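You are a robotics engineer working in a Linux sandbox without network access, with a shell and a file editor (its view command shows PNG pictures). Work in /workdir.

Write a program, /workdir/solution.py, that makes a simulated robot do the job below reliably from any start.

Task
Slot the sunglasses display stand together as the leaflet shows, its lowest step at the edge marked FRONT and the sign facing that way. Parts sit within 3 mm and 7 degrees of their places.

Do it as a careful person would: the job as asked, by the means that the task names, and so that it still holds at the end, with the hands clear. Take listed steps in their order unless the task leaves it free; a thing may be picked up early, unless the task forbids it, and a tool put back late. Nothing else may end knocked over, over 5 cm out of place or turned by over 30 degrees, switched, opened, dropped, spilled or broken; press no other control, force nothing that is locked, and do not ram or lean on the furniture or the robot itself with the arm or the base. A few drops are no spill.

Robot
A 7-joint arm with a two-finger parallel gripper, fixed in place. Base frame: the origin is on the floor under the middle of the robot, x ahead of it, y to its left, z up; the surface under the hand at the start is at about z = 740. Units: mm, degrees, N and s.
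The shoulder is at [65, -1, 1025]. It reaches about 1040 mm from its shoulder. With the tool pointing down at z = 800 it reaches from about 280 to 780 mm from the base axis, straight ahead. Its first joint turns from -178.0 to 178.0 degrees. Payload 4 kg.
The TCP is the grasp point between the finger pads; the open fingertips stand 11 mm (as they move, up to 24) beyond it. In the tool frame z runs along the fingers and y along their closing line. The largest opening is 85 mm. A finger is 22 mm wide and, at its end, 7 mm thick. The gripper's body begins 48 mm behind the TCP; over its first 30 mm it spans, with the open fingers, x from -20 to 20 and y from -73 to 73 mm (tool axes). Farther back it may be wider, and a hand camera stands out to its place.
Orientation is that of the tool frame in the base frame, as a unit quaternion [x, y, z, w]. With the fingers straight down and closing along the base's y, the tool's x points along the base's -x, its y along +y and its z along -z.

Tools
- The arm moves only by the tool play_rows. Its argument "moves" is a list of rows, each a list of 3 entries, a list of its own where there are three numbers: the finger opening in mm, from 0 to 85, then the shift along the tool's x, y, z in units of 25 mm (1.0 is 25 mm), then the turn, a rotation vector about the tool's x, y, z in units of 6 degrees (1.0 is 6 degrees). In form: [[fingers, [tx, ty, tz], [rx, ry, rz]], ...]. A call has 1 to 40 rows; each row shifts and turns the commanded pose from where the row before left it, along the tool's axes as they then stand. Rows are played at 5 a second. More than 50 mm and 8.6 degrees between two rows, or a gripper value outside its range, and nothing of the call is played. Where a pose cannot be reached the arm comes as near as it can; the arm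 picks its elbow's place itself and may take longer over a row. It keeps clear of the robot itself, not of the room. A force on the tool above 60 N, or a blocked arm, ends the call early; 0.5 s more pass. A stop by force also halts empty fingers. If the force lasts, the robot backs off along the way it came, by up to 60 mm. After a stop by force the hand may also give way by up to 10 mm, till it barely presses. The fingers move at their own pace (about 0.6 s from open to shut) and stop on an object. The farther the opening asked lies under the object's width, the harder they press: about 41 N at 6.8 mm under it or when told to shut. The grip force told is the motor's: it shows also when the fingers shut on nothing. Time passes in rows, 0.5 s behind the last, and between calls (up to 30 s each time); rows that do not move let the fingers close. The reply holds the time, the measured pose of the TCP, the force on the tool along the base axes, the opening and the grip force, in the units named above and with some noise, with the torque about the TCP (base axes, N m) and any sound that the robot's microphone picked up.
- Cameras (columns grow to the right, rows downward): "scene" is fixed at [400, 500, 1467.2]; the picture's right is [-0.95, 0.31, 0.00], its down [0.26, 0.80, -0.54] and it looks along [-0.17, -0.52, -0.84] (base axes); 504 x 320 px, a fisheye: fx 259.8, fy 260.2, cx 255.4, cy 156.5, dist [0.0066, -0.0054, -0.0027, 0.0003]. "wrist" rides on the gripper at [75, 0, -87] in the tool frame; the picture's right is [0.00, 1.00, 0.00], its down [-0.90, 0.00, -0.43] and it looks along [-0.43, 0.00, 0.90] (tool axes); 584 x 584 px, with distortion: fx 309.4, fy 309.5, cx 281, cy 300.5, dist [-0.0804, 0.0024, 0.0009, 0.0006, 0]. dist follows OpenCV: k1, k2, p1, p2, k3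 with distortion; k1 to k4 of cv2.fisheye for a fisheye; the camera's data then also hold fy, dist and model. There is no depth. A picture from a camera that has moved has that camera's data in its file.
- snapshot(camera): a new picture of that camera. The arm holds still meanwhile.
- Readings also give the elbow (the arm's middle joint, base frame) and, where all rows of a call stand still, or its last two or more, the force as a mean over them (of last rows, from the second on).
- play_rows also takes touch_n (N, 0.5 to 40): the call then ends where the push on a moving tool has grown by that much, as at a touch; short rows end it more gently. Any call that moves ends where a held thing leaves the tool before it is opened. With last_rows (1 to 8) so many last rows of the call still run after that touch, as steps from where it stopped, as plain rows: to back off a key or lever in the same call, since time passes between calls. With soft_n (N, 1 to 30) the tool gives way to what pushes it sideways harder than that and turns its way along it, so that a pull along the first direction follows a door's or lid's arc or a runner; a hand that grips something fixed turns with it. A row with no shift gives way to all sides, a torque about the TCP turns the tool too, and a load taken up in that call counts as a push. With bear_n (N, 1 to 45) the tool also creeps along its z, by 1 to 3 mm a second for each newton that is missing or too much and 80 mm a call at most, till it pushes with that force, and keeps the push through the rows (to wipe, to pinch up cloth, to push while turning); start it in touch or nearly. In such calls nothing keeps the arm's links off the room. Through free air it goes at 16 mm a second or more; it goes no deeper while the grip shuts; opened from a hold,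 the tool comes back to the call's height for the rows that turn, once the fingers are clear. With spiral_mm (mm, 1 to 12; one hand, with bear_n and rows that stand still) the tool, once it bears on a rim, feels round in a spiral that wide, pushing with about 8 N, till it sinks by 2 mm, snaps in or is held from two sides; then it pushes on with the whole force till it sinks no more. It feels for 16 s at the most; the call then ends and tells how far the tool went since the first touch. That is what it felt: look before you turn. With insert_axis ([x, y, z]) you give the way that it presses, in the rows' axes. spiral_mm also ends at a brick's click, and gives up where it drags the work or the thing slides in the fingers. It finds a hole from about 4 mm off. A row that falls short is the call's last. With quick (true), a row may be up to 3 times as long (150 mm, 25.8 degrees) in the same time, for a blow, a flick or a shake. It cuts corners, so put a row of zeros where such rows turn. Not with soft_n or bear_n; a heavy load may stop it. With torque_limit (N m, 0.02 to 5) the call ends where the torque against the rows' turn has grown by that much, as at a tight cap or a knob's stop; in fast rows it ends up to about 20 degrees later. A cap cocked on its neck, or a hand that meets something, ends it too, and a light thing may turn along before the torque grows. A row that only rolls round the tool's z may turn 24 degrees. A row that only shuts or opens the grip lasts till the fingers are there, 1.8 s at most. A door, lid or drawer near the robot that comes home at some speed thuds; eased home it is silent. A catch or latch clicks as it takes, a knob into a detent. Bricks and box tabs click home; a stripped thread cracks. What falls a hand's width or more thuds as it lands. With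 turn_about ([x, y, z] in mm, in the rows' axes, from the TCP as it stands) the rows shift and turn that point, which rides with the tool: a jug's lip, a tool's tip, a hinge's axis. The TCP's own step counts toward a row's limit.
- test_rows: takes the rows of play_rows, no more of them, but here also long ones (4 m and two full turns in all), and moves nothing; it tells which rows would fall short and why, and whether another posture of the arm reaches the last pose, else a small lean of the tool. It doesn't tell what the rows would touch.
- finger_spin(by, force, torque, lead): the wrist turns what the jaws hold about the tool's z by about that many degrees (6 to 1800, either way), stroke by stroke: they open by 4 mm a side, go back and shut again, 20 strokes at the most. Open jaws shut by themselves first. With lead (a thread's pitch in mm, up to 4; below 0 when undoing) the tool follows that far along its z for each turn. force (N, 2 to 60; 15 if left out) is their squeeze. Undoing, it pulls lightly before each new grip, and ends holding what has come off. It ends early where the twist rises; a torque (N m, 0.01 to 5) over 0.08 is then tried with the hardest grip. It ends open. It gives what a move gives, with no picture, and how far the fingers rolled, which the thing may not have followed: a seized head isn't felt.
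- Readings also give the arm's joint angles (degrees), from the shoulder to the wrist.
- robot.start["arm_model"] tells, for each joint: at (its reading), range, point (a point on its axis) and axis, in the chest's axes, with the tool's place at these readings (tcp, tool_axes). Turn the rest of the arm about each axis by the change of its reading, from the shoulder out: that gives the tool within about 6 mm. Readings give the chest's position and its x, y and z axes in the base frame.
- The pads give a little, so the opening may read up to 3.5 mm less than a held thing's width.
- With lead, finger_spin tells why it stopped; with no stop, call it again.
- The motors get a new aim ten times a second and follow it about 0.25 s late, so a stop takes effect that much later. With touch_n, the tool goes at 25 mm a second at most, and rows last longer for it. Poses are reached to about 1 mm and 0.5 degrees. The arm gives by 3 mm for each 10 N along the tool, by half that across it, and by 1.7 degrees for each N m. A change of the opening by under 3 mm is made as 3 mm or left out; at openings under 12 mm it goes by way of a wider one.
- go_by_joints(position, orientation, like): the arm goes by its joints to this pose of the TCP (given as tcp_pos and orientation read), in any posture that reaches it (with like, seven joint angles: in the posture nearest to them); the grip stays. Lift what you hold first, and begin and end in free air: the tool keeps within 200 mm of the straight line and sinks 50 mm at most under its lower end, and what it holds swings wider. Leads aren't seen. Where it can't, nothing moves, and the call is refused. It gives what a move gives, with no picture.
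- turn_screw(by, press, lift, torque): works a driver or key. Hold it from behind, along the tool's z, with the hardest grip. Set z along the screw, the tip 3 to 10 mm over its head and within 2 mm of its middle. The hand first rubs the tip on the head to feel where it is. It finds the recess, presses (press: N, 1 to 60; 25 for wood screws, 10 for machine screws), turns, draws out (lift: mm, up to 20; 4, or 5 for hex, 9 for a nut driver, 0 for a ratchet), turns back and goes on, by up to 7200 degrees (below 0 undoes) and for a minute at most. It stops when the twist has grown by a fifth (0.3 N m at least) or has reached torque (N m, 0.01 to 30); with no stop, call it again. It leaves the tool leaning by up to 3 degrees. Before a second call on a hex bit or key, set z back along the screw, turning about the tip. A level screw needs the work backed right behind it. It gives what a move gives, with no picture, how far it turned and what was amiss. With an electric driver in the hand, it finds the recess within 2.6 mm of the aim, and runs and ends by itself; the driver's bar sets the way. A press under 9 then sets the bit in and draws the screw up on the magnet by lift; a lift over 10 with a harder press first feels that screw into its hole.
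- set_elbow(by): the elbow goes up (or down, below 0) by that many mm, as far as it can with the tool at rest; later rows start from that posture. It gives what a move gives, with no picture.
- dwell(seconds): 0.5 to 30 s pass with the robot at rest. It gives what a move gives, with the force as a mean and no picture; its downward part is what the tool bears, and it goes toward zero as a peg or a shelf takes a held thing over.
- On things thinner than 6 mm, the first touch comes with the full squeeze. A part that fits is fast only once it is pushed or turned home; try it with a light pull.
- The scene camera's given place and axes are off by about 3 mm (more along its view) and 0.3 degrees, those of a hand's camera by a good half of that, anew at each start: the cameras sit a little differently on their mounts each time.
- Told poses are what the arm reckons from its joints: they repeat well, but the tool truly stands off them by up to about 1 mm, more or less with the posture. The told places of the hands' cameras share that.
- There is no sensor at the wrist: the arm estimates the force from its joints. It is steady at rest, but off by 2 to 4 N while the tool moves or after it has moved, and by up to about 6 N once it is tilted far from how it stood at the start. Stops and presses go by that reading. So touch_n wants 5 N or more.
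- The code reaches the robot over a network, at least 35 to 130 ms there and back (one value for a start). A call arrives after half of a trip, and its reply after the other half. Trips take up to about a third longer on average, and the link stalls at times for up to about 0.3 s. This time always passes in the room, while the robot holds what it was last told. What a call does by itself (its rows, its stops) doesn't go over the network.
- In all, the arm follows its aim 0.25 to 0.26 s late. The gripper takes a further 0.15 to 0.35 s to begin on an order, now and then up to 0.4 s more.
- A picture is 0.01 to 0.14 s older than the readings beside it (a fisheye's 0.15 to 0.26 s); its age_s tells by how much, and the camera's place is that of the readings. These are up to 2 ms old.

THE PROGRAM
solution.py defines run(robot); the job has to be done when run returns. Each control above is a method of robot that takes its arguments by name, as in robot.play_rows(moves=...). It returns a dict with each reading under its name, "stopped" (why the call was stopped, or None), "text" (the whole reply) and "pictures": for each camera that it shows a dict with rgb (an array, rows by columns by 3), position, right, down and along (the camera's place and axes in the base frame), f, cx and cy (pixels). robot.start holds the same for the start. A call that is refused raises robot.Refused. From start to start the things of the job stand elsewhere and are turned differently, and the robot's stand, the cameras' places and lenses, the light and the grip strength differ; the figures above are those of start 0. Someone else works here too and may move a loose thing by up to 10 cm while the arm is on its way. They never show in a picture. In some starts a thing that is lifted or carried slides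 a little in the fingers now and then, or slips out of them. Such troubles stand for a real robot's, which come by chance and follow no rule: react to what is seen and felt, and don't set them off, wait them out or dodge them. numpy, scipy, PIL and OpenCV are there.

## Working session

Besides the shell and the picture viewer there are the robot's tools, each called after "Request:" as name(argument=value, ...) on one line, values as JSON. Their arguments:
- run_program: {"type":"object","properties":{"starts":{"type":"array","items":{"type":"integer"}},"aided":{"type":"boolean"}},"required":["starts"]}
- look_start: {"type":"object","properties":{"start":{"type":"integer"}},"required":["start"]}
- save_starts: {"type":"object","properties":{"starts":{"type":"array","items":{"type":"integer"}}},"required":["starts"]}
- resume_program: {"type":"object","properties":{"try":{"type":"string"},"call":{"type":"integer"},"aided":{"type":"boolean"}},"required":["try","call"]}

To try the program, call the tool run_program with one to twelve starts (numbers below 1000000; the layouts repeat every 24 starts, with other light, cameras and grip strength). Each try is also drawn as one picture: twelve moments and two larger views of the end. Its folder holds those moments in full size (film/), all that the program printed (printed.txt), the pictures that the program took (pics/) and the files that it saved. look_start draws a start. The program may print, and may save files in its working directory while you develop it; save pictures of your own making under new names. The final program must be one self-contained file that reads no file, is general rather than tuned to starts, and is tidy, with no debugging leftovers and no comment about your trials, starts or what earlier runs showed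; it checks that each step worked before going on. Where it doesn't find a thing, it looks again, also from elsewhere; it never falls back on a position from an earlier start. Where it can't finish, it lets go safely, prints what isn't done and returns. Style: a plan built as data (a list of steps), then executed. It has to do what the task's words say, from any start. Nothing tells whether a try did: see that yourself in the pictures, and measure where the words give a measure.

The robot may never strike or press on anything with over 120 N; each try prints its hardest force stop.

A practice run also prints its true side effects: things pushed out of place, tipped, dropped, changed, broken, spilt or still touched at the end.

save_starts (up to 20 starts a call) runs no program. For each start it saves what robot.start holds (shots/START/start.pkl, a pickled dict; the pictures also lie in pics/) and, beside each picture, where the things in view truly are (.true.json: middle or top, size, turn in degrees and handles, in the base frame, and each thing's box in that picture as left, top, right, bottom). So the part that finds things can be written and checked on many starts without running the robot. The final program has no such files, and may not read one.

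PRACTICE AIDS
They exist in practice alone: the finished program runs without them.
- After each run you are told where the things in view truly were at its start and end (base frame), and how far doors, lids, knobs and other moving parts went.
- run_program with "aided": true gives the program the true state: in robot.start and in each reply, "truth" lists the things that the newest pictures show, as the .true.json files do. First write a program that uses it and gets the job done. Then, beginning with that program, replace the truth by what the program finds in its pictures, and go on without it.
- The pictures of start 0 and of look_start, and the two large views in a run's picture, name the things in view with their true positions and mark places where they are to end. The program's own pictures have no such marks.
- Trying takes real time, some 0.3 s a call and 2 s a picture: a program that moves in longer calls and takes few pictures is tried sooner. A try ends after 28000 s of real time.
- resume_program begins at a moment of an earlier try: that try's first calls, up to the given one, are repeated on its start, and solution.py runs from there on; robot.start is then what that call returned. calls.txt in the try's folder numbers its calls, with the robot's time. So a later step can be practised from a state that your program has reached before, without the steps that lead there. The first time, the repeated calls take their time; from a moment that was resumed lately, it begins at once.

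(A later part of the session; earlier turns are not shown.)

```bash
cd /workdir; cat src/35_finding.py src/40_arm.py
```

```text
# ---------------------------------------------------------------- finding things by colour

# Ranges of log(red / green), log(green / blue) and log(green), each against the table's colour.
COLOURS = {
    "table": ((-0.13, 0.05), (-0.08, 0.12), (-0.9, 0.3)),
    "brown": ((0.2, 0.62), (-0.1, 0.25), (-1.4, -0.12)),
    "wood": ((0.1, 0.45), (0.09, 0.4), (-0.3, 2)),
    "white": ((0.03, 0.2), (-0.2, 0.06), (0.08, 2)),
    "cream": ((0.1, 0.26), (-0.2, 0.08), (-0.1, 2)),
    "teal": ((-2, -0.19), (-0.25, 0.3), (-3, 0.15)),
    "grey": ((0.06, 0.23), (-0.2, 0.1), (-4, -0.3)),
    "black": ((0.0, 0.45), (-0.2, 0.5), (-4, -1.1)),
    "red": ((0.66, 4), (-0.4, 0.7), (-2.0, 0.3)),
    "yellow": ((0.0, 0.62), (0.55, 5), (-1.0, 2)),
    "blue": ((-3, 0.05), (-3, -0.33), (-2, 0.4)),
}
CELL = 4.0


def level_points(z):
    x, y = np.meshgrid(np.arange(-400, 1100, CELL), np.arange(-900, 1100, CELL))
    return np.dstack([x, y, np.full(x.shape, z)])


class Palette:
    """Tells colours apart in any light, by comparing them with the green table."""

    def __init__(self, view):
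        red, green, blue = view.rgb.reshape(-1, 3).T
        table = (green > 1.03 * red) & (green > 1.03 * blue) & (green > 60) & (red > 0.7 * green)
        self.table = np.median(view.rgb.reshape(-1, 3)[table], axis=0) if table.mean() > 0.03 else None

    @functools.lru_cache(16)
    def tones(self, view):
        light = np.log((cv2.GaussianBlur(view.rgb, (0, 0), 0.7) + 4) / (self.table + 4))
        return cv2.merge([light[..., 0] - light[..., 1], light[..., 1] - light[..., 2], light[..., 1]])

    def mask(self, view, *colours):
        found = [cv2.inRange(self.tones(view), *np.array(COLOURS[c], float).T.copy()) for c in colours]
        return np.max(found, axis=0).astype(np.float32) / 255

    def share(self, view, points, *colours):
        """How many of the points show one of the colours."""
        return view.sample(self.mask(view, *colours), view.project(points)[None], 0).mean()

    def chart(self, views, colour, z):
        """Points of a level, and how much each shows the colour (1) or the bare table (-1)."""
        points = level_points(z)
        votes = np.array([view.sample(self.mask(view, colour) - self.mask(view, "table"),
                                      view.project(points), 0) for view in views])
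        return points, (votes.sum(0) / np.maximum(np.abs(votes).sum(0), 1)).astype(np.float32)


def find_patches(palette, views, colour, z, inner, outer, yaws, count=1, area=None):
    """The best places for a rectangle of a colour within a rectangle of bare table.

    The rectangles are given as their ranges of x and y; area tells which points may be a place.
    """
    points, chart = palette.chart(views, colour, z)
    half = int(np.hypot(*np.abs(outer).max(1)) / CELL) + 1
    cells = np.dstack(np.meshgrid(*[np.arange(-half, half + 1) * CELL] * 2))
    scores = []
    for yaw in yaws:
        local = cells @ flat(0, 0, 0, yaw)[:2, :2]
        core, whole = (((local > low) & (local < high)).all(-1)
                       for low, high in (np.transpose(inner), np.transpose(outer)))
        kernel = core / core.sum() - (whole & ~core) / (whole & ~core).sum()
        scores.append(cv2.filter2D(chart, -1, kernel, borderType=cv2.BORDER_CONSTANT))
    scores, places = np.array(scores) * (area(points) if area else 1), []
    for _ in range(count):
        turn, row, column = np.unravel_index(scores.argmax(), scores.shape)
        if scores[turn, row, column] > 0.85:
            places.append(flat(*points[row, column, :2], TABLE_Z, yaws[turn]))
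        scores[:, np.linalg.norm(points - points[row, column], axis=2) < 250] = 0
    return places


def table_extent(palette, views, frame):
    """The lowest and highest x and y of the table that the views show, in the given frame."""
    points = level_points(TABLE_Z)
    chart = np.max([view.sample(palette.mask(view, "table"), view.project(points), 0) for view in views], 0)
    bare = cv2.morphologyEx((chart > 0.5).astype(np.uint8), cv2.MORPH_OPEN, np.ones((7, 7)))
    _, labels, stats, _ = cv2.connectedComponentsWithStats(bare)
    large = 1 + np.flatnonzero(stats[1:, cv2.CC_STAT_AREA] > 0.1 * stats[1:, cv2.CC_STAT_AREA].max())
    local = apply(inverse(frame), points[np.isin(labels, large)])[:, :2]
    return np.percentile(local, (0.1, 99.9), axis=0)


class Blob:
    """A patch of one colour in a view, against which a convex outline can be tried."""

    def __init__(self, palette, view, pixels):
        self.view, self.area, self.centre = view, len(pixels), pixels.mean(0)
        self.point = view.on_level(self.centre, TABLE_Z + 18)[0]
        pad = int(np.sqrt(self.area)) + 8
        self.corner = np.maximum(pixels.min(0) - pad, 0)
        right, bottom = pixels.max(0) + pad
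        ground = palette.mask(view, "table") + 0.5 * palette.mask(view, "wood")
        self.worth = -ground[self.corner[1]:bottom, self.corner[0]:right]
        self.worth[tuple((pixels - self.corner).T[::-1])] = 1.0

    def outline(self, corners):
        return cv2.convexHull(self.view.project(corners).astype(np.float32))[:, 0]

    def score(self, corners):
        """1 where the outline of these corners covers the blob and no background."""
        inside = np.zeros(self.worth.shape, np.uint8)
        cv2.fillConvexPoly(inside, np.rint((self.outline(corners) - self.corner) * 16).astype(np.int32),
                           1, shift=4)
        return (self.worth[inside > 0].sum() - 0.15 * inside.sum()) / (0.85 * self.area)


def find_blob(palette, view, colour, size, allowed):
    """The patch of a colour that suits a thing of this size (square mm) at an allowed place."""
    mask = cv2.morphologyEx(palette.mask(view, colour).astype(np.uint8), cv2.MORPH_OPEN, np.ones((3, 3)))
    count, labels, stats, centres = cv2.connectedComponentsWithStats(cv2.dilate(mask, np.ones((5, 5))))
    for label in sorted(range(1, count), key=lambda k: -stats[k, cv2.CC_STAT_AREA])[:12]:
        point = view.on_level(centres[label], TABLE_Z + 18)[0]
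        pixels = np.argwhere((labels == label) & (mask > 0))[:, ::-1]
        area = len(pixels) * (apply(inverse(view.camera), point)[2] / view.focal[0]) ** 2
        if 0.2 * size < area < 2.5 * size and allowed(point):
            return Blob(palette, view, pixels)
    return None


def silhouette_places(blobs, shape, stances, levels):
    """Places of a convex thing whose outline fits the blobs, as (score, pose), the best first."""
    lead = max(blobs, key=lambda blob: blob.area)

    def score(place):
        corners = apply(place, shape.corners)
        return np.mean([blob.score(corners) for blob in blobs])

    def centred(stance, level, yaw):
        z = level + apply(stance, shape.corners)[:, 2].mean()
        target = lead.view.on_level(lead.centre, z)[0]
        place = flat(*target[:2], level, yaw) @ stance
        moments = cv2.moments(lead.outline(apply(place, shape.corners)))
        seen = np.array([moments["m10"], moments["m01"]]) / max(moments["m00"], 1e-6)
        return shifted(place, target - lead.view.on_level(seen, z)[0])

    def polished(place):
        best = score(place)
        for size in (4.0, 4.0, 2.0, 2.0, 1.0, 1.0):
            middle = pose(apply(place, shape.middle))
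            for step in size * np.vstack([np.eye(3), -np.eye(3)]):
                tried = middle @ flat(step[0], step[1], 0, 2.5 * step[2]) @ inverse(middle) @ place
                if (value := score(tried)) > best:
                    best, place = value, tried
        return best, place

    found = []
    for stance, level in itertools.product(stances, levels):
        places = [centred(stance, level, yaw) for yaw in range(0, 360, 15)]
        values = np.array([score(place) for place in places])
        peaks = np.flatnonzero((values >= np.roll(values, 1)) & (values >= np.roll(values, -1)))
        found += [polished(places[k]) for k in sorted(peaks, key=lambda k: -values[k])[:3]]
    return sorted(found, key=lambda item: -item[0])


def plate_places(views, worths, shape, random):
    """Poses of a plate, turned in any way, that cover the most worth in the views' pixels.

    Gives (score, pose) with the best first; the score is about 1 for each view that faces the plate.
    """
    face = (shape.face - shape.middle).astype(np.float32)
    seeds = np.vstack([np.c_[np.tile(view.eye, (len(pixels), 1)), view.rays(pixels)]
                       for view, worth in zip(views, worths)
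                       if len(pixels := np.argwhere(worth > 0.4)[:, ::-1])] or [np.zeros((0, 6))])
    if len(seeds) < 100:
        return []

    def scores(axes, middles):
        foot = middles[:, 2] + (axes[:, 2] @ face.T).min(1) - TABLE_Z
        total = -0.05 * np.maximum(-foot, 0) - 0.002 * np.maximum(foot - 25, 0)
        for view, worth in zip(views, worths):
            back = inverse(view.camera)
            turned, centre = (back[:3, :3] @ axes).astype(np.float32), apply(back, middles)
            distance = np.linalg.norm(centre, axis=1)
            facing = np.abs((turned[:, :, 1] * centre).sum(1)) / distance + 0.08
            pixels = view.lens(face @ turned.transpose(0, 2, 1) + centre[:, None].astype(np.float32))
            size = facing * ((view.eye[2] - TABLE_Z) / distance) ** 2
            total += view.sample(worth, pixels, 0).mean(1) * size
        return total

    def climb(axes, middles, sizes, brood=24):
        count = len(axes)
        for size in sizes:
            steps = random.normal(0, size, (count, brood, 6)) * random.random((count, brood, 1))
            steps[:, 0] = 0
            turns = Rotation.from_rotvec(steps[..., 3:].reshape(-1, 3) * (2, 0.7, 0.7), degrees=True)
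            axes = np.repeat(axes, brood, 0) @ turns.as_matrix()
            middles = np.repeat(middles, brood, 0) + steps[..., :3].reshape(-1, 3)
            values = scores(axes, middles).reshape(count, brood)
            best = np.arange(count) * brood + values.argmax(1)
            axes, middles = axes[best], middles[best]
        order = np.argsort(-values.max(1))
        return axes[order], middles[order], values.max(1)[order]

    count = 12000
    eyes, rays = np.split(seeds[random.integers(len(seeds), size=count)], 2, axis=1)
    heights = TABLE_Z + 3 + 140 * random.random(count) ** 2.5
    middles = eyes + rays * ((heights - eyes[:, 2]) / np.minimum(rays[:, 2], -0.1))[:, None]
    angles = np.c_[random.uniform(0, 360, count), 90 * random.random(count) ** 2,
                   random.uniform(0, 360, count)]
    angles[::2, 1] = 180 - angles[::2, 1]
    axes = Rotation.from_euler("ZXZ", angles, degrees=True).as_matrix() @ pose(turn=90 * X)[:3, :3]
    best = np.argsort(-scores(axes, middles))[:60]
    axes, middles, _ = climb(axes[best], middles[best], np.geomspace(25, 5, 16))
    flips = [pose(turn=180 * unit(axis))[:3, :3] for axis in (X, Y, Z, X - Z, X + Z)]
    axes = np.vstack([axes[:8]] + [axes[:2] @ flip for flip in flips])
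    middles = np.vstack([middles[:8]] + [middles[:2]] * len(flips))
    axes, middles, values = climb(axes, middles, np.geomspace(14, 1, 30))
    found = []
    for value, place in zip(values, map(pose_of, axes, middles)):
        if all(np.max(gap(place, other)) > 5 for _, other in found):
            found.append((value, place))
    return [(value, place @ pose(-shape.middle)) for value, place in found]
# ---------------------------------------------------------------- the arm

TOUCH = 6.0


class Kinematics:
    """The arm with its elbow straight above the line from shoulder to wrist."""

    def __init__(self, start):
        model = start["arm_model"]
        points = np.array(model["point"]) + start["chest position"]
        self.shoulder = np.r_[points[0, :2], points[1, 2]]
        self.upper = np.linalg.norm(points[3] - self.shoulder)
        self.fore = np.linalg.norm(points[5] - points[3])
        self.hand = np.linalg.norm(np.array(model["tcp"]) - model["point"][5])
        ranges = np.array(model["range"], float) + np.outer((6, 1, 0, 0, 31, 0, 21), (1, -1))
        self.lowest, self.highest = ranges.T
        self.lowest[[3, 5]] = 12, 14

    def bearing(self, point):
        return yaw_of(point[:2] - self.shoulder[:2])

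    def wrist(self, tools):
        return tools[..., :3, 3] - self.hand * tools[..., :3, 2]

    def joints(self, tools):
        """Joint angles for one tool pose or an array of them."""
        x, y, z = np.moveaxis(self.wrist(tools) - self.shoulder, -1, 0)
        excess = x * x + y * y + z * z - self.upper ** 2 - self.fore ** 2
        bend = np.arccos(np.clip(excess / (2 * self.upper * self.fore), -1, 1))
        rise = np.arctan2(self.fore * np.sin(bend), self.upper + self.fore * np.cos(bend))
        swing, pitch = np.arctan2(y, x), np.arctan2(np.hypot(x, y), z) - rise
        c, s, up, out = np.cos(swing), np.sin(swing), np.cos(pitch + bend), np.sin(pitch + bend)
        forearm = np.array([[up * c, up * s, -out], [-s, c, 0 * c], [out * c, out * s, up]])
        left = np.einsum("ij...,...jk->ik...", forearm, tools[..., :3, :3])
        roll, spin = np.arctan2(left[1, 2], left[0, 2]), np.arctan2(-left[2, 1], left[2, 0])
        tilt = np.arccos(np.clip(left[2, 2], -1, 1))
        return np.degrees(np.array([swing, pitch, 0 * c, bend, -roll, tilt, -spin]).T)

    def ease(self, joints):
        """How many degrees the joints keep from their ends, and elbow and wrist from straight."""
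        return np.minimum(joints - self.lowest, self.highest - joints).min(-1)

    def forearm(self, tool, joints):
        """Points along the forearm."""
        elbow = apply(flat(*self.shoulder, joints[0]) @ pose(turn=(0, joints[1], 0)), Z * self.upper)
        return np.linspace(elbow, self.wrist(tool), 8)


class Arm:
    """Moves the hand and keeps track of its pose, its aim and its opening."""

    def __init__(self, robot):
        self.robot = robot
        self.model = Kinematics(robot.start)
        self.correction = np.eye(4)
        self.order = 85.0
        self.note(robot.start)
        self.aim = self.tool

    def note(self, reply):
        self.reading = reply
        self.tool = pose_of(Rotation.from_quat(reply["orientation"]).as_matrix(), reply["tcp_pos"])
        self.opening = reply["grip_width"]
        self.elbow = reply["elbow"]
        return reply["stopped"]

    def play(self, poses, **options):
        """Plays one row to each pose; gives the reason for a stop, or None."""
        for first in range(0, len(poses), 40):
            batch = [self.aim] + poses[first:first + 40]
            steps = [inverse(a) @ b for a, b in zip(batch, batch[1:])]
            rows = [[float(self.order), (s[:3, 3] / 25).tolist(), (turn_of(s) / 6).tolist()]
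                    for s in steps]
            stopped = self.note(self.robot.play_rows(moves=rows, **options))
            self.aim = batch[-1]
            if stopped and "row's line" in stopped:
                self.aim = min((between(a, b, k) for a, b in zip(batch, batch[1:])
                                for k in np.linspace(0, 1, 11)), key=lambda p: gap(p, self.tool)[0])
            elif stopped or options.keys() & {"bear_n", "soft_n"}:
                self.aim = self.tool
            if stopped:
                return stopped
        return None

    def glide(self, goal, step, **options):
        distance, angle = gap(self.aim, goal)
        count = int(max(distance / step, angle / 7)) + 1
        return self.play([between(self.aim, goal, (k + 1) / count) for k in range(count)], **options)

    def move(self, goal, step=30.0, **options):
        """A straight move through free air, which has to arrive."""
        for _ in range(2):
            stopped = self.glide(goal, step=step, **options)
            distance, angle = gap(self.tool, goal)
            if stopped:
                raise Trouble(f"a move was {stopped}")
            if distance < 2 and angle < 1.2:
                self.aim = between(self.aim, self.tool, 0.15)
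                return
            self.aim = self.tool
        raise Trouble("the hand did not get to its place")

    def follow(self, path):
        """Goes along a path in short stretches, and keeps the elbow up."""
        for goal in path:
            start = self.aim
            distance, angle = gap(start, goal)
            count = int(max(distance / 450, angle / 60)) + 1
            for k in range(count):
                self.move(between(start, goal, (k + 1) / count))
                highest = self.model.forearm(self.tool, self.model.joints(self.tool))[0, 2]
                if self.elbow[2] < highest - 25:
                    self.note(self.robot.set_elbow(by=150))

    def feel(self, goal, step=2.0, force=TOUCH):
        """Goes slowly toward the goal; tells whether something was touched."""
        stopped = self.glide(goal, step=step, touch_n=force)
        if stopped and "force" not in stopped:
            raise Trouble(f"a move was {stopped}")
        return bool(stopped)

    def holds(self, width):
        return abs(self.opening - width) < 3.5 and self.reading["finger_force"] > 8

    def grip(self, opening):
        self.order = opening
        self.play([self.aim])

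    def swing(self, goal):
        """Goes by the joints, into the posture with the elbow up."""
        self.note(self.robot.go_by_joints(
            position=goal[:3, 3].tolist(), like=self.model.joints(goal).tolist(),
            orientation=Rotation.from_matrix(goal[:3, :3]).as_quat().tolist()))
        self.aim = goal if gap(goal, self.tool)[0] < 3 else self.tool

    def look(self):
        view = View(self.robot.snapshot(camera="wrist")["pictures"]["wrist"], self.tool, self.opening)
        view.camera = view.told @ self.correction
        return view
```

```bash
cd /workdir; cat src/45_plan.py src/50_scene.py src/55_moves.py
```

```text
# ---------------------------------------------------------------- kinds of parts and the plan

Grasp = collections.namedtuple("Grasp", "hand width opening cost")
Step = collections.namedtuple("Step", "name kind place onto")


class Kind:
    """A kind of part: its grasps, how deep it enters the stand, and the holders it comes in."""

    def __init__(self, name, shape, colours, grasps, entry, reversible, holders=()):
        self.name, self.shape, self.colours, self.grasps = name, shape, colours, grasps
        self.entry, self.holders = entry, holders
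        self.turns = [pose(), HALF_TURN] if reversible else [pose()]
        self.hands = np.array([grasp.hand for grasp in grasps])


def pinches(frame, depth, width, spare, cost, leans=range(-180, 180, 5)):
    """Grasps from all round the frame's y axis, with the fingertips this deep beyond it."""
    reach = pose((depth - fingertip(width)) * Z)
    return [Grasp(frame @ hand_pose((0, 0, 0), yaw, lean) @ reach, width, width + spare, cost)
            for yaw, lean in itertools.product((0, 180), leans)]


def skims(frame, width, spare, cost):
    """Grasps on the edges of a plate that lies flat in the frame, with the pads just off the ground."""
    return [grasp for face in (frame, frame @ pose(turn=180 * X)) for lean in range(-70, 71, 5)
            for grasp in pinches(face @ pose((11 * abs(np.sin(np.radians(lean))) - 1.5) * Z),
                                 0, width, spare, cost, [lean])]


def side_grasps():
    """Grasps on the edges of a side's post, or of the step below it."""
    grasps = [grasp for lean in range(-60, 81, 5) for grasp in
              pinches(flat(66, 0, 160, 90), 22, 24, 16, abs(lean - 28) / 2, [lean])]
    for x, z, width, spare in ((66, 145, 24, 16), (44, 107, 68, 14)):
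        grasps += pinches(flat(x, 0, z + 6, 90), 6, width, spare, 26)
        grasps += skims(flat(x, 0, z, 90) @ pose(turn=90 * Y), width, spare, 30)
    return grasps


def cross_grasps(height, face_spots, edge_spots):
    """Grasps on a rail's or the sign's faces, and on its long edges for when it lies flat."""
    grasps = []
    for (x, z), depth, spare in itertools.product(face_spots, (11, 5), (12, 8)):
        cost = abs(x) / 5 + (11 - depth) / 2 + 12 - spare
        grasps += pinches(flat(x, 0, z), depth, 6, spare, cost, range(-180, 180, 6))
    for x in edge_spots:
        frame = pose((x, 0, height / 2), 90 * X)
        grasps += pinches(frame, 8, height, 14, 10 + abs(x) / 5)
        grasps += skims(frame, height, 14, 15 + abs(x) / 5)
    return grasps


def rest_grasps():
    """Grasps on a nose rest: high on its gables, or from all round by gables, flanks or ends."""
    grasps = [grasp for spare in (10, 6) for grasp in
              pinches(flat(0, 0, 27), 5, 20, spare, 10 - spare, range(-24, 37, 12))]
    pairs = ((flat(0, 0, 17), 20, 8), (flat(0, 0, 13, 90), 22, 9), (pose(20 * Z, 90 * X), 40, 20))
    for (frame, width, cost), depth in itertools.product(pairs, (5, 2.5, 0, -2.5)):
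        grasps += pinches(frame, depth, width, 9, cost + 1.5 * (5 - depth))
    return grasps


def across(step):
    """Where a rail or the sign sits in the notches of one of the sides' steps."""
    _, y, top = STEPS[step]
    return flat(0, y, SIDE_FOOT + top + CROSS_FOOT)


RAIL_GRASPS = cross_grasps(30, [(x, 15) for x in (0, -14, 14, -27, 27)] + [(-45, 23), (45, 23)],
                           (-52, -40, -28, 28, 40, 52))
SIGN_GRASPS = cross_grasps(66, [(x, 48) for x in (0, -25, 25)], (-45, -28, -10, 10, 28, 45))
REST_GRASPS = rest_grasps()
SIDE_KIND = Kind("side", SIDE, ("teal",), side_grasps(), 12, False, SIDE_HOLDERS)
RAIL_KIND = Kind("rail", RAIL, ("black", "grey"), RAIL_GRASPS, 30, True, RAIL_HOLDERS)
SIGN_KIND = Kind("sign", SIGN, ("white", "cream"), SIGN_GRASPS, 30, False, SIGN_HOLDERS)
PLATE_KINDS = [SIGN_KIND, SIDE_KIND, RAIL_KIND]
REST_KINDS = [Kind(f"{colour} nose rest", REST, (colour,), REST_GRASPS, 20, True)
              for colour in ("red", "yellow", "blue")]
ON_SEAT = flat(0, 0, SEAT - REST_SLOT)
SIDES = ("left side", "right side")

# The leaflet's steps, with each part's place in the frame of the base, whose FRONT is toward -y.
PLAN = [
    Step("left side", SIDE_KIND, flat(-SPAN, 0, SIDE_FOOT, 90), ()),
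    Step("right side", SIDE_KIND, flat(SPAN, 0, SIDE_FOOT, 90), ()),
    Step("lowest rail", RAIL_KIND, across(0), SIDES),
    Step("middle rail", RAIL_KIND, across(1), SIDES),
    Step("top rail", RAIL_KIND, across(2), SIDES),
    Step("red nose rest", REST_KINDS[0], across(0) @ ON_SEAT, ("lowest rail",)),
    Step("yellow nose rest", REST_KINDS[1], across(1) @ ON_SEAT, ("middle rail",)),
    Step("blue nose rest", REST_KINDS[2], across(2) @ ON_SEAT, ("top rail",)),
    Step("sign", SIGN_KIND, across(3), SIDES),
]
# ---------------------------------------------------------------- the scene and ways through it

WAY_ROOM = 15.0
TIGHT_ROOM = 1.0
FOREARM_RADIUS = 52.0
TABLE = Shape([], [box((-1500, 1500), (-1500, 1500), (-300, 0))])
WALL = Shape([], [box((0, 300), (-1500, 1500), (-300, 1500))])
COLUMN = Shape([], [box((-75, 75), (-75, 75), (-300, 90))])
TOPS = {BASE: BASE_TOP, RAIL_BOARD: BOARD_TOP, SIDE_BOARD: BOARD_TOP}


class Thing:
    """Something in the scene. A part has a kind; in the hand it has a grasp and a hold, which is
    its pose in the tool's frame; in the stand it has the step that put it there."""

    def __init__(self, shape, place, kind=None):
        self.shape, self.place, self.kind = shape, place, kind
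        self.grasp = self.hold = self.step = None
        self.measured = False

    @property
    def middle(self):
        return apply(self.place, self.shape.middle)

    @property
    def upright(self):
        return self.place[2, 2] > 0.99


def way_length(one, other):
    distance, angle = gap(one, other)
    return distance + 3.0 * angle


class Scene:
    """What is known of the things around the arm."""

    def __init__(self, model):
        self.model = model
        self.fixtures = {"table": Thing(TABLE, flat(0, 0, TABLE_Z)),
                         "column": Thing(COLUMN, pose(model.shoulder))}
        self.loose, self.built, self.load = [], {}, None
        self.table_frame = self.table_extent = None

    @property
    def base(self):
        return self.fixtures["base"]

    @property
    def stand(self):
        return [self.base] + list(self.built.values())

    @property
    def things(self):
        return [*self.fixtures.values(), *self.loose, *self.built.values()]

    def others(self, *without):
        return [(thing.shape, thing.place) for thing in self.things if thing not in without]

    def missing(self, kind):
        """How many parts of a kind the plan needs beyond those that are known."""
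        known = sum(thing.kind is kind for thing in self.things)
        return sum(step.kind is kind for step in PLAN) - known

    def holders(self):
        """Each holder on the boards that are known, with its board."""
        boards = (("side board", SIGN_HOLDERS + SIDE_HOLDERS), ("rail board", RAIL_HOLDERS))
        return [(self.fixtures[name], holder) for name, holders in boards
                if name in self.fixtures for holder in holders]

    def inset(self, points):
        """How far points lie inside the table's edges."""
        local = apply(inverse(self.table_frame), points)[..., :2]
        return np.minimum(local - self.table_extent[0], self.table_extent[1] - local).min(-1)

    def levels(self, point):
        """The heights on which a thing at about this point may rest."""
        return [TABLE_Z] + [
            TABLE_Z + TOPS[thing.shape] for thing in self.fixtures.values() if thing.shape in TOPS
            and (np.abs(apply(inverse(thing.place), point)[:2]) < thing.shape.high[:2] + 15).all()]

    def is_home(self, step, place):
        """Whether a part at this place sits where the step wants it."""
        middle = pose(step.kind.shape.middle)
        gaps = [gap(place @ middle, self.base.place @ step.place @ turn @ middle)
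                for turn in step.kind.turns]
        return any(distance < 3 and angle < 6 for distance, angle in gaps)

    def room(self, tool, opening, limit, part=None, hold=None):
        """The room around hand and forearm, and around the part if it is held; -1 out of reach."""
        joints = self.model.joints(tool)
        if self.model.ease(joints) < 0:
            return -1.0
        others = self.others(part)
        limit = clearance(hand_hull(round(opening)), tool, others, limit, TIGHT_ROOM / 2)
        if hold is not None and limit > 0:
            limit = clearance(part.shape, tool @ hold, others, limit, TIGHT_ROOM / 2)
        forearm = self.model.forearm(tool, joints)
        for shape, place in others:
            if shape is not COLUMN and limit > 0:
                local = apply(inverse(place), forearm)
                limit = shape.nearness(local, limit + FOREARM_RADIUS) - FOREARM_RADIUS
        return limit

    def waypoints(self, ends):
        points = []
        for end in ends:
            inward = -heading(self.model.bearing(end[:3, 3]))
            upright = hand_pose(end[:3, 3], yaw_of(np.cross(Z, end[:3, 1])))
            for tool in [end, upright] if gap(end, upright)[1] > 10 else [end]:
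                points += [shifted(tool, rise * Z + pull * inward) for rise, pull in
                           itertools.product((0, 45, 100, 170, 250), (0, 90, 190)) if rise or pull]
        for bearing in np.linspace(*[self.model.bearing(end[:3, 3]) for end in ends], 3):
            middle = self.model.shoulder + 400 * heading(bearing) + 50 * Z
            points += [hand_pose(middle, bearing + turn) for turn in (-70, 0, 70)]
        return points

    def path(self, start, goal, opening):
        """The shortest clear path over waypoints; a held part is kept over the table if it can be.

        Only the legs that the path would use are checked.
        """
        load = (self.load, self.load.hold) if self.load else ()
        ends = [(end[:3, 3], self.room(end, opening, WAY_ROOM, *load)) for end in (start, goal)]
        nodes = [start, goal] + self.waypoints((start, goal))

        def clear(tool):
            needs = [max(room - 1.5, 0.1) + max(np.linalg.norm(tool[:3, 3] - point) / 5 - 7, 0)
                     for point, room in ends]
            need = min(WAY_ROOM, *needs)
            return self.room(tool, opening, need + 0.5, *load) >= need

        @functools.cache
        def node_clear(k):
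            return k < 2 or clear(nodes[k])

        @functools.cache
        def leg_clear(i, j):
            count = int(way_length(nodes[i], nodes[j]) / 16) + 2
            tools = np.array([between(nodes[i], nodes[j], k / count) for k in range(count + 1)])
            joints = self.model.joints(tools)
            if self.model.ease(joints[1:-1]).min() < 0 or np.abs(np.diff(joints, axis=0)).max() > 22:
                return False
            return all(clear(tools[k]) for k in sorted(range(1, count), key=lambda k: -(k & -k)))

        tolls = [30 + (4 * max(110 - self.inset(apply(node @ load[1], load[0].shape.middle)), 0)
                       if load else 0) for node in nodes]
        lengths = np.zeros((len(nodes), len(nodes)))
        for i, j in itertools.combinations(range(len(nodes)), 2):
            lengths[i, j] = lengths[j, i] = way_length(nodes[i], nodes[j]) + tolls[i] + tolls[j]
        for _ in range(1500):
            _, toward = dijkstra(lengths, indices=1, return_predecessors=True)
            if toward[0] < 0:
                break
            order = [0]
            while order[-1] != 1:
                order.append(toward[order[-1]])
            legs = zip(order, order[1:])
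            if blocked := [k for k in order if not node_clear(k)]:
                lengths[blocked] = lengths[:, blocked] = 0
            elif leg := next((leg for leg in legs if not leg_clear(*sorted(leg))), None):
                lengths[leg] = lengths[leg[::-1]] = 0
            else:
                return [nodes[k] for k in order[1:]]
        raise Trouble("there is no clear way for the hand")

    def viewpoints(self, target, distance, aside, start, opening):
        """Hand poses from which the camera sees the target past the fingers, the nearest first."""
        ahead = apply(MOUNT, distance * unit((aside, -0.3, 1)))
        bearing = self.model.bearing(target)
        tools = [(hand_pose(target, bearing + turn, lean) @ pose(-ahead), abs(turn) + 4 * abs(lean - 15))
                 for turn in range(-120, 121, 30) for lean in (15, 0, 30, 45)]
        for tool, _ in sorted(tools, key=lambda item: 2 * item[1] + way_length(start, item[0])):
            if self.model.ease(self.model.joints(tool)) > 4 and self.room(tool, opening, 21) > 20:
                yield tool
# ---------------------------------------------------------------- choosing grasps and spots

APPROACH = 60.0
LIFT = 32.0
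HOVER = 10.0
LEANS = (-46.0, 72.0)
Transfer = collections.namedtuple("Transfer", "grasp lift spot")


class Spot:
    """A place for a part, tied to the things that will carry it, and how deep the part enters."""

    def __init__(self, ties, entry=0.0, cost=0.0, step=None):
        self.ties, self.entry, self.cost, self.step = ties, entry, cost, step

    @property
    def place(self):
        first, *more = [thing.place @ tie for thing, tie in self.ties]
        return between(first, more[0], 0.5) if more else first

    @property
    def rise(self):
        return max(self.entry + HOVER, 22.0) * Z


def leans_of(tools):
    """The hand's lean toward the camera's side, and its lean along the fingers' closing line."""
    x, y, z = np.moveaxis(tools[..., 2, :3], -1, 0)
    return np.degrees(np.arctan2(x, -z)), np.degrees(np.arcsin(np.clip(y, -1, 1)))


class Planner:
    """Finds how to bring a part into the stand: at once, or by way of spots where it is regrasped."""

    def __init__(self, scene):
        self.scene = scene
        self.random = np.random.default_rng(0)

    # ---- spots

    def stand_spots(self, step):
        scene = self.scene
        ties = [(part, inverse(part.step.place) @ step.place)
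                for part in map(scene.built.get, step.onto)] or [(scene.base, step.place)]
        return [Spot([(thing, tie @ turn) for thing, tie in ties], step.kind.entry, step=step)
                for turn in step.kind.turns]

    def table_spots(self, part, stances):
        """Free spots on the table for a part in the given stances, each with its cost."""
        scene, shape = self.scene, part.shape
        table = scene.fixtures["table"]
        others = scene.others(part, table)

        def cost(point):
            reach = np.linalg.norm((point - scene.model.shoulder)[:2])
            return (abs(reach - 470) + 0.3 * np.linalg.norm(point - part.middle)
                    + 2 * max(90 - scene.inset(point), 0)) / 40

        grid = list(itertools.product(np.arange(-520, 500, 40), np.arange(-180, 200, 30), [0]))
        points = [point for point in sorted(apply(scene.table_frame, grid), key=cost)
                  if scene.inset(point) > 38 and clearance(REST, pose(point), others, 29) > 28]
        spots, used = [], []
        for point in points:
            if len(used) < 10 and all(np.linalg.norm(point - other) > 45 for other in used):
                places = [(flat(*point, yaw_of(scene.table_frame[:, 0]) + yaw) @ turned, extra)
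                          for yaw in range(0, 360, 30) for turned, extra in stances]
                free = [Spot([(table, inverse(table.place) @ place)], cost=cost(point) + extra)
                        for place, extra in places if shape is REST
                        or scene.inset(apply(place, shape.corners)).min() > 20
                        and clearance(shape, place, others, 7, 5) > 6]
                spots += free
                used += [point] * bool(free)
        return spots

    def holder_spots(self, part, on_end):
        """Spots in free holders, for a plate upright or on one of its ends."""
        spots, loose = [], [(other.shape, other.place) for other in self.scene.loose if other is not part]
        ends = [stance(part.shape, way * 90 * Y) for way in (-1, 1)]
        for board, holder in self.scene.holders():
            if holder in SIDE_HOLDERS or not (on_end or part.shape is SIDE):
                poses = itertools.product((-holder.x, holder.x), ends) if on_end else [(0, pose())]
                spots += [Spot([(board, flat(x, holder.y, BOARD_TOP, yaw) @ turned)], holder.height)
                          for x, turned in poses for yaw in (0, 180)]
        return [spot for spot in spots if clearance(part.shape, spot.place, loose, 9) > 8]

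    def ranks(self, part, step):
        """What gives the spots for a part, from those in the stand to those farthest from that."""
        shape = part.shape
        if shape is REST:
            standing = [(stance(REST, tilt * axis), abs(tilt) / 2)
                        for tilt in (-14, -7, 7, 14) for axis in (X, Y)] + [(pose(), 0)]
            lying = [(turned @ turn, 0) for turned in REST_STANCES[1:] for turn in part.kind.turns]
            ranks = [lambda: self.table_spots(part, standing)]
        else:
            lying = [(stance(shape, way * 90 * X), 0) for way in (-1, 1)]
            ranks = [functools.partial(self.holder_spots, part, on_end)
                     for on_end in ((False,) if shape is SIDE else (False, True))]
        ranks = [lambda: self.stand_spots(step), *ranks, lambda: self.table_spots(part, lying)]
        return [functools.cache(rank) for rank in ranks]

    # ---- grasps

    def way_out(self, part, place):
        """The shift that lifts a part off its place with the most room on the way."""
        others = self.scene.others(part)

        def worth(shift):
            length = np.linalg.norm(shift)
            rooms = [clearance(part.shape, shifted(place, shift * way / length), others, 6)
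                     for way in np.geomspace(3, length, 6)]
            return np.mean(rooms) + 3 * min(*rooms, 0) - length / 25

        return max([LIFT * Z] + [LIFT * Z + aside * heading(yaw) for aside in (22, 110)
                                 for yaw in range(0, 360, 30)], key=worth)

    def strains(self, tools, lift, spare):
        """How awkward it is to grip or let go at each tool pose; infinite where it can't be done."""
        model, (lean, tilt) = self.scene.model, leans_of(tools)
        strains = np.full(lean.shape, np.inf)
        able = (lean > LEANS[0] + spare) & (lean < LEANS[1] - spare) & (np.abs(tilt) < 50 - spare)
        tools = tools[able]
        raised = tools.copy()
        raised[:, :3, 3] += lift
        ease = np.min([model.ease(model.joints(t)) for t in (tools, raised, tools @ pose(-APPROACH * Z))], 0)
        lowest = (tools[:, 2, :3] @ np.vstack(HAND_BULK).T).min(1) + tools[:, 2, 3]
        strain = (lean[able] - 3) ** 2 / 200 + tilt[able] ** 2 / 60 + np.maximum(15 - ease, 0) / 2
        strains[able] = np.where((ease > 4 + spare) & (lowest > TABLE_Z + 4), strain, np.inf)
        return strains

    def station_room(self, part, place, grasp, lift):
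        """The room for the open hand to come to a part at a place, and to lift it from there."""
        scene, tool = self.scene, place @ grasp.hand
        if scene.room(tool, grasp.opening, 2, part) < TIGHT_ROOM:
            return 0.0
        room = 7.0
        for back in (8, 22, 40, APPROACH):
            room = scene.room(tool @ pose(-back * Z), grasp.opening, room, part)
        room = scene.room(shifted(tool, lift / 2), grasp.width, room, part)
        return scene.room(shifted(tool, lift), grasp.width, room, part, inverse(grasp.hand))

    def best_pair(self, part, grasps, costs, room_here, spots, useful, spare=0):
        """The grasp and the spot that go together best, or None."""
        if not (spots and grasps):
            return None
        places = np.array([spot.place for spot in spots])
        tools = places[:, None] @ np.array([grasp.hand for grasp in grasps])
        costs = (self.strains(tools, spots[0].rise, spare) + costs
                 + [[spot.cost + self.random.random()] for spot in spots])
        best, least, checks, futile = None, np.inf, collections.Counter(), set()
        for k, g in zip(*np.unravel_index(np.argsort(costs, axis=None), costs.shape)):
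            if costs[k, g] >= least or checks.total() > (60 if best else 500) or len(futile) > 30:
                break
            if k in futile or checks[g] > 30 or room_here(grasps[g]) < TIGHT_ROOM:
                continue
            checks[g] += 1
            room = min(room_here(grasps[g]), self.station_room(part, places[k], grasps[g], spots[k].rise))
            if room > TIGHT_ROOM and costs[k, g] + 3 * (7 - room) < least:
                if useful(spots[k]):
                    best, least = (grasps[g], spots[k]), costs[k, g] + 3 * (7 - room)
                else:
                    futile.add(k)
        return best

    def transfer(self, part, step):
        """The next move for a part, to the best rank of spots from which it can go on; or None."""
        ranks, kind = self.ranks(part, step), part.kind

        def search(place, lift, count, spare):
            strains = self.strains(place @ kind.hands, lift, spare)
            able = np.flatnonzero(strains < np.inf)
            grasps, rooms = [kind.grasps[k] for k in able], {}
            costs = strains[able] + [grasp.cost for grasp in grasps] + self.random.random(len(able)) / 2

            def room_here(grasp):
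                if id(grasp) not in rooms:
                    rooms[id(grasp)] = self.station_room(part, place, grasp, lift)
                return rooms[id(grasp)]

            for rank in range(count):
                useful = functools.cache(lambda spot: not rank or search(spot.place, LIFT * Z, rank, 3))
                if pair := self.best_pair(part, grasps, costs, room_here, ranks[rank](), useful, spare):
                    return Transfer(pair[0], lift, pair[1])
            return None

        return search(part.place, self.way_out(part, part.place), len(ranks), 0)

    def refuge(self, part):
        """A spot outside the stand for the part as it is held, or None."""
        grasp = part.grasp._replace(hand=inverse(part.hold))
        for rank in self.ranks(part, None)[1:]:
            if pair := self.best_pair(part, [grasp], 0, lambda _: 7, rank(), lambda _: True):
                return pair[1]
        return None
```

```bash
cd /workdir; cat src/60_survey.py
```

```text
# ---------------------------------------------------------------- looking about

LOOKING_OPENING = 30
REST_AREA = 700.0
# Where to look, from the base: first in any case, and then while something is missing.
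SURVEY = (((-330, -20), (0, 20), (310, -30)),
          ((420, 130), (120, 60), (-120, 60), (-440, 130)),
          ((-300, -90), (0, 100), (300, -90)))


def fit(sights, doubt, pivot, search=True):
    """Moves things together onto their edges; sights lists (view, shape, place, other things).

    Gives the move, which is a shift and a turn about the pivot's axes, and the match.
    """
    def move(values):
        return pivot @ pose(values[:3], values[3:]) @ inverse(pivot)

    def model(values):
        moved = move(values)
        return [inverse(view.camera) @ moved @ place for view, _, place, _ in sights]

    match = align([(view, shape, others) for view, shape, _, others in sights], model, doubt, search)
    return move(match.values), match


class Surveyor:
    """Takes pictures from where they tell most, and keeps the scene up to date with them."""

    def __init__(self, arm, scene):
        self.arm, self.scene = arm, scene
        self.palette = None
        self.calibrated = False
        self.random = np.random.default_rng(0)

    def travel(self, goal):
        self.arm.follow(self.scene.path(self.arm.aim, goal, self.arm.opening))

    def look_at(self, target, distance, earlier=(), suits=lambda eye: True):
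        """A view of the target from a clearly different direction than the earlier views."""
        for aside in (0.3, -0.3, 0, 0.6, -0.6) if distance < 300 else (0, 0.4, -0.4):
            for tool in self.scene.viewpoints(target, distance, aside, self.arm.aim, self.arm.opening):
                eye = (tool @ MOUNT)[:3, 3]
                if suits(eye) and all(unit(eye - target) @ unit(view.eye - target) < 0.88 for view in earlier):
                    self.travel(tool)
                    return self.arm.look()
        raise Trouble("there is no place to look from")

    def hiders(self, view, thing=None):
        """What may stand between the camera and a thing."""
        load = self.scene.load
        hiders = [(shape, place, 0.8) for shape, place in self.scene.others(thing) if len(shape.points)]
        hiders.append((hand_shape(round(view.opening)), view.tool, 2.0))
        return hiders + ([(load.shape, view.tool @ load.hold, 2.0)] if load and load is not thing else [])

    def measure(self, things, views, doubt, search=True, least=0.6):
        """Corrects the places of things that move together, if their edges are found.

        The doubt is along and about level axes, with x along the first thing's length.
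        """
        sights = [(view, thing.shape, thing.place, self.hiders(view, thing))
                  for view in views for thing in things]
        pivot = flat(*things[0].middle, yaw_of(things[0].place[:, 0]))
        move, match = fit(sights, doubt, pivot, search)
        match.good = match.points > 12 and match.share > least
        for thing in things if match.good else ():
            thing.place = move @ thing.place
        return match

    # ---- the table and what stands on it

    def find_table(self):
        """Looks around from above until the base shows."""
        arm, shoulder = self.arm, self.arm.model.shoulder
        arm.order = LOOKING_OPENING
        arm.move(shifted(arm.aim, max(shoulder[2] + 55 - arm.aim[2, 3], 0) * Z))
        start = arm.model.bearing(arm.aim[:3, 3])
        for turn in (0, 35, -35, 70, -70):
            arm.swing(hand_pose(shoulder + 380 * heading(start + turn) + 65 * Z, start + turn, 15))
            view = arm.look()
            self.palette = Palette(view)
            if self.palette.table is not None and self.find_base([view]):
                self.scene.table_frame = self.scene.base.place
                self.find_wall([view])
                return
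        raise Trouble("the base is not in sight")

    def find_base(self, views):
        """Places the base and what is built on it; which end is FRONT is read later."""
        scene = self.scene
        places = find_patches(self.palette, views, "brown", TABLE_Z + BASE_TOP, ((-105, 105), (-88, 88)),
                              ((-125, 125), (-108, 108)), range(0, 180, 3))
        known = "base" in scene.fixtures
        if known and self.measure(scene.stand, views, (4, 4, 0, 0, 0, 1), least=0.65).good:
            return True
        for place in places:
            behind = scene.base.place[:3, 1] if known else place[:3, 3] - scene.model.shoulder
            place = place if place[:3, 1] @ behind > 0 else place @ HALF_TURN
            move = place @ inverse(scene.fixtures.setdefault("base", Thing(BASE, place)).place)
            for thing in scene.stand:
                thing.place = move @ thing.place
            self.measure(scene.stand, views, (5, 5, 0, 0, 0, 1.5))
        return bool(places)

    def find_wall(self, views):
        """The table stands against a wall at its right, so the arm keeps to this side of it."""
        scene = self.scene
        extent = table_extent(self.palette, views, scene.table_frame)
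        if scene.table_extent is not None:
            extent = np.array([np.minimum(extent[0], scene.table_extent[0]),
                               np.maximum(extent[1], scene.table_extent[1])])
        scene.table_extent = extent
        scene.fixtures["wall"] = Thing(WALL, scene.table_frame @ pose(X * (extent[1, 0] - 10)))

    def find_fixtures(self, views):
        def on_table(points):
            return scene.inset(points) > 0

        scene = self.scene
        yaw = round(yaw_of(scene.table_frame[:, 0]))
        for place in find_patches(self.palette, views, "white", TABLE_Z, ((-210, 210), (0, 24)),
                                  ((-226, 226), (-24, 24)), range(yaw - 30, yaw + 31, 2), area=on_table):
            scene.fixtures["leaflet"] = Thing(LEAFLET, place)
            self.measure([scene.fixtures["leaflet"]], views, (15, 4, 0, 0, 0, 1.5), least=0.5)
        for place in find_patches(self.palette, views, "wood", TABLE_Z + BOARD_TOP, ((-125, 125),) * 2,
                                  ((-145, 145),) * 2, range(yaw - 45, yaw + 45, 3), 2, on_table):
            left = apply(inverse(scene.table_frame), place[:3, 3])[0] < 0
            name, shape = ("side board", SIDE_BOARD) if left else ("rail board", RAIL_BOARD)
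            scene.fixtures[name] = Thing(shape, place)
            self.measure([scene.fixtures[name]], views, (5, 5, 0, 0, 0, 1.5), least=0.4)

    def survey(self):
        """Looks over the table and finds all the things on it anew."""
        scene, views = self.scene, []
        if scene.table_frame is None:
            self.find_table()
        for spots in SURVEY:
            earlier = list(views)
            for spot in spots:
                target = apply(scene.table_frame, (*spot, 0))
                views.append(self.look_at(target, 440, suits=lambda eye: all(
                    np.linalg.norm(eye - view.eye) > 130 for view in earlier)))
                self.find_wall(views[-1:])
            self.find_things(views)
            if not self.calibrated:
                self.calibrate()
                for view in views:
                    view.camera = view.told @ self.arm.correction
                self.find_things(views)
            for name, part in list(scene.built.items()):
                if not self.confirm(part, views):
                    del scene.built[name]
            self.find_strays(views)
            if not any(scene.missing(step.kind) > 0 for step in PLAN):
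                return

    def find_things(self, views):
        self.scene.loose = []
        if not self.find_base(views):
            raise Trouble("the base is not in sight")
        self.find_fixtures(views)
        for board, holder in self.scene.holders():
            kind = next(kind for kind in PLATE_KINDS if holder in kind.holders)
            if self.scene.missing(kind) > 0:
                self.spot_in_holder(kind, board.place @ flat(0, holder.y, BOARD_TOP), views)
        for kind in REST_KINDS:
            if self.scene.missing(kind) > 0:
                self.spot_rest(kind, views)

    def find_strays(self, views):
        """Adds the plates that are neither in their holders nor in the stand, roughly."""
        for kind in PLATE_KINDS:
            for _ in range(self.scene.missing(kind)):
                part = Thing(kind.shape, None, kind)
                if self.place_plate(part, views, []) > 0.75:
                    self.scene.loose.append(part)

    def calibrate(self):
        """Finds how the camera sits on the hand, and FRONT, from three views of the base."""
        base, views = self.scene.base, []
        bearing = self.arm.model.bearing(base.middle)
        for yaw in bearing + np.array([-85, 0, 85]):
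            self.travel(hand_pose(base.middle + 125 * Z - 40 * heading(yaw), yaw))
            views.append(self.arm.look())

        def moved(values):
            return base.place @ pose(values[:3], values[3] * Z)

        def model(values):
            return [inverse(view.told @ pose(values[4:7], values[7:])) @ moved(values) for view in views]

        match = align([(view, BASE, self.hiders(view, base)) for view in views], model,
                      (3, 3, 0.2, 1, 2, 2, 2, 0.2, 0.2, 0.2))
        if match.share < 0.75:
            raise Trouble("the base is not where it was")
        base.place, self.arm.correction = moved(match.values), pose(match.values[4:7], match.values[7:])
        label = np.array([(x, y, BASE_TOP) for x in range(-34, 35, 2) for y in range(-84, -60, 2)])
        base.place = max((base.place, base.place @ HALF_TURN), key=lambda place: sum(
            self.palette.share(view, apply(place, label), "white") for view in views))
        self.calibrated = True

    # ---- the loose parts

    def spot_in_holder(self, kind, place, views):
        """Adds a plate to the scene if the views show it standing at about this place."""
        turns = (pose(), HALF_TURN) if kind is SIDE_KIND else (pose(),)
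        parts = [Thing(kind.shape, place @ turn, kind) for turn in turns]
        matches = [self.measure([part], views, (5, 2, 0, 1, 0, 1)) for part in parts]
        match, part = max(zip(matches, parts), key=lambda pair: pair[0].share)
        if match.good:
            part.measured = match.worst > 0.5 and kind is not SIGN_KIND
            self.scene.loose.append(part)

    def worth(self, view, part):
        """How much each pixel speaks for or against a plate there; nothing where it could hide."""
        own = self.palette.mask(view, *part.kind.colours)
        ground = self.palette.mask(view, "table", "wood", "brown")
        columns, rows = np.meshgrid(*[np.arange(1.5, size, 4) for size in own.shape[::-1]])
        points = view.on_level(np.c_[columns.ravel(), rows.ravel()], TABLE_Z)
        hiders = [(shape, place, margin + 2.5) for shape, place, margin in self.hiders(view, part)
                  if shape not in TOPS]
        clear = (self.scene.inset(points) > -5) & view.unhidden(points, hiders)
        clear = cv2.resize(clear.reshape(rows.shape).astype(np.float32), own.shape[::-1])
        return cv2.GaussianBlur((own - (1 - own) * (0.3 + 0.7 * ground)) * clear, (0, 0), 1.5)

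    def place_plate(self, plate, views, guesses):
        """Gives a plate the place that suits its colour and its edges best; tells how well."""
        worths = [self.worth(view, plate) for view in views]
        found = plate_places(views, worths, plate.shape, self.random)
        outcomes = [(0.0, plate.place)]
        for plate.place in guesses + [place for _, place in found[:5]]:
            match = self.measure([plate], views, (2.5, 2.5, 2.5, 3, 1.5, 1.5), least=0)
            outcomes.append((min(match.points / 100, 1) * (match.share + 0.5 * match.worst), plate.place))
        score, plate.place = max(outcomes, key=lambda outcome: outcome[0])
        return score

    def settle_plate(self, plate, views):
        """Places a plate exactly, flat on the level under it if it is nearly so."""
        guess = plate.place
        plate.measured = self.place_plate(plate, views, [guess]) > 1.0
        if not plate.measured:
            plate.place = guess
            return False
        up, middle = plate.place[:3, 1] * np.sign(plate.place[2, 1]), plate.middle
        for level in self.scene.levels(middle):
            if abs(middle[2] - level - HALF) < 2 and up[2] > 0.9997:
                flatten = pose((*middle[:2], level + HALF), np.degrees(np.cross(up, Z))) @ pose(-middle)
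                plate.place = flatten @ plate.place
        if plate.shape is SIGN:
            face = self.printed_face(plate, views)
            plate.place, plate.measured = plate.place @ (HALF_TURN if face > 0 else pose()), face != 0
        return plate.measured

    def printed_face(self, sign, views):
        """-1 or 1 for the face, along y, that bears the sign's print; 0 if no view tells."""
        x, z = np.meshgrid(np.arange(-54, 54), np.arange(14, 60))
        inks = {}
        for view in views:
            facing = unit(view.eye - sign.middle) @ sign.place[:3, 1]
            points = apply(sign.place, np.dstack([x, np.full(x.shape, np.sign(facing) * HALF), z]))
            seen = view.unhidden(points.reshape(-1, 3), self.hiders(view, sign)).reshape(x.shape)
            if abs(facing) > 0.4 and seen.mean() > 0.75:
                shade = view.sample(view.rgb, view.project(points)).mean(-1)
                ink = (shade < 0.7 * np.median(shade, axis=1, keepdims=True))[seen].mean()
                inks[np.sign(facing)] = max(ink, inks.get(np.sign(facing), 0))
        face = max(inks, key=inks.get, default=0)
        return face if inks.get(face, 0) > 0.025 else -face

    def blob(self, view, colour, near=None):
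        """A rest's patch in a view, on the table and not among the prints on leaflet or sign."""
        prints = [(shape, place, 2.0) for shape, place in self.scene.others() if shape in (LEAFLET, SIGN)]

        def allowed(point):
            close = near is None or np.linalg.norm(point - near) < 60
            return close and self.scene.inset(point) > -20 and view.unhidden(point[None], prints)[0]

        return find_blob(self.palette, view, colour, REST_AREA, allowed)

    def spot_rest(self, kind, views):
        """Adds a rest to the scene, roughly, if the views show it."""
        blobs = [blob for view in views if (blob := self.blob(view, kind.colours[0]))]
        if blobs:
            point = max(blobs, key=lambda blob: blob.area).point
            blobs = [blob for blob in blobs if np.linalg.norm(blob.point - point) < 50]
            _, place = silhouette_places(blobs, REST, REST_STANCES, self.scene.levels(point))[0]
            self.scene.loose.append(Thing(REST, place, kind))

    def inspect(self, part):
        """Finds just how a loose part stands or lies, from close views in different directions."""
        if not (self.inspect_rest if part.shape is REST else self.inspect_plate)(part):
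            raise Trouble(f"the {part.kind.name} is not where it was")

    def inspect_plate(self, plate):
        def faces(eye):
            return abs(unit(eye - plate.middle) @ plate.place[:3, 1]) > 0.45

        views = []
        for _ in range(4):
            views.append(self.look_at(plate.middle, 280, views, lambda eye: len(views) % 2 or faces(eye)))
            if len(views) > 1 and self.settle_plate(plate, views):
                return True
        return False

    def inspect_rest(self, rest):
        blobs, views, point = [], [], rest.middle
        for _ in range(4):
            views.append(self.look_at(point, 190, views))
            if blob := self.blob(views[-1], rest.kind.colours[0]):
                if np.linalg.norm(blob.point - point) > 35:
                    blobs, views = [], views[-1:]
                blobs, point = blobs + [blob], blob.point
            if len(blobs) > 1 and self.settle_rest(rest, blobs):
                return True
        return False

    def settle_rest(self, rest, blobs):
        """Gives a rest the place that suits its outline and its edges; it may lean on something."""
        views, guess, outcomes = [blob.view for blob in blobs], rest.place, []
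        places = silhouette_places(blobs, REST, REST_STANCES, self.scene.levels(blobs[-1].point))
        for (_, place), loose in itertools.product(places[:6], (False, True)):
            rest.place = place
            doubt = (1.5, 1.5, 2, 5, 5, 4) if loose else (1.2, 1.2, 0.2, 0.2, 0.2, 4)
            share = self.measure([rest], views, doubt, least=0).share
            outline = np.mean([blob.score(apply(rest.place, REST.corners)) for blob in blobs])
            outcomes.append((share + 0.5 * outline - 0.08 * loose, rest.place))
        score, place = max(outcomes, key=lambda outcome: outcome[0])
        rest.measured = score > 0.93
        rest.place = place if rest.measured else guess
        return rest.measured

    def watch_rests(self, view):
        """Notes any loose rest that the view shows away from where it was."""
        for rest in [part for part in self.scene.loose if part.shape is REST]:
            blob = self.blob(view, rest.kind.colours[0])
            if blob and np.linalg.norm(np.cross(rest.middle - view.eye, view.rays(blob.centre)[0])) > 20:
                self.scene.loose.remove(rest)
                self.spot_rest(rest.kind, [view])

    # ---- the parts in the stand

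    def shows_home(self, part, views):
        """Whether the views show a part of the stand in its place, and the sign facing FRONT."""
        self.measure(self.scene.stand, views, (1, 1, 0, 0, 0, 0.4))
        placed = part.place
        match = self.measure([part], views, (1.2, 1.2, 1, 1.5, 0.7, 0.8))
        home = match.good and match.worst > 0.45 and self.scene.is_home(part.step, part.place)
        home = home and (part.shape is not SIGN or self.printed_face(part, views) < 0)
        part.place = placed
        return home

    def confirm(self, part, views):
        """Whether a part of the stand is in its place; it gets closer looks if the views do not show it."""
        def in_front(eye):
            return unit(eye - part.middle) @ self.scene.base.place[:3, 1] < -0.45

        closer = []
        while not self.shows_home(part, closer[-1:] or views):
            if len(closer) == 2:
                return False
            closer.append(self.look_at(part.middle, 260, closer, in_front))
        return True
```

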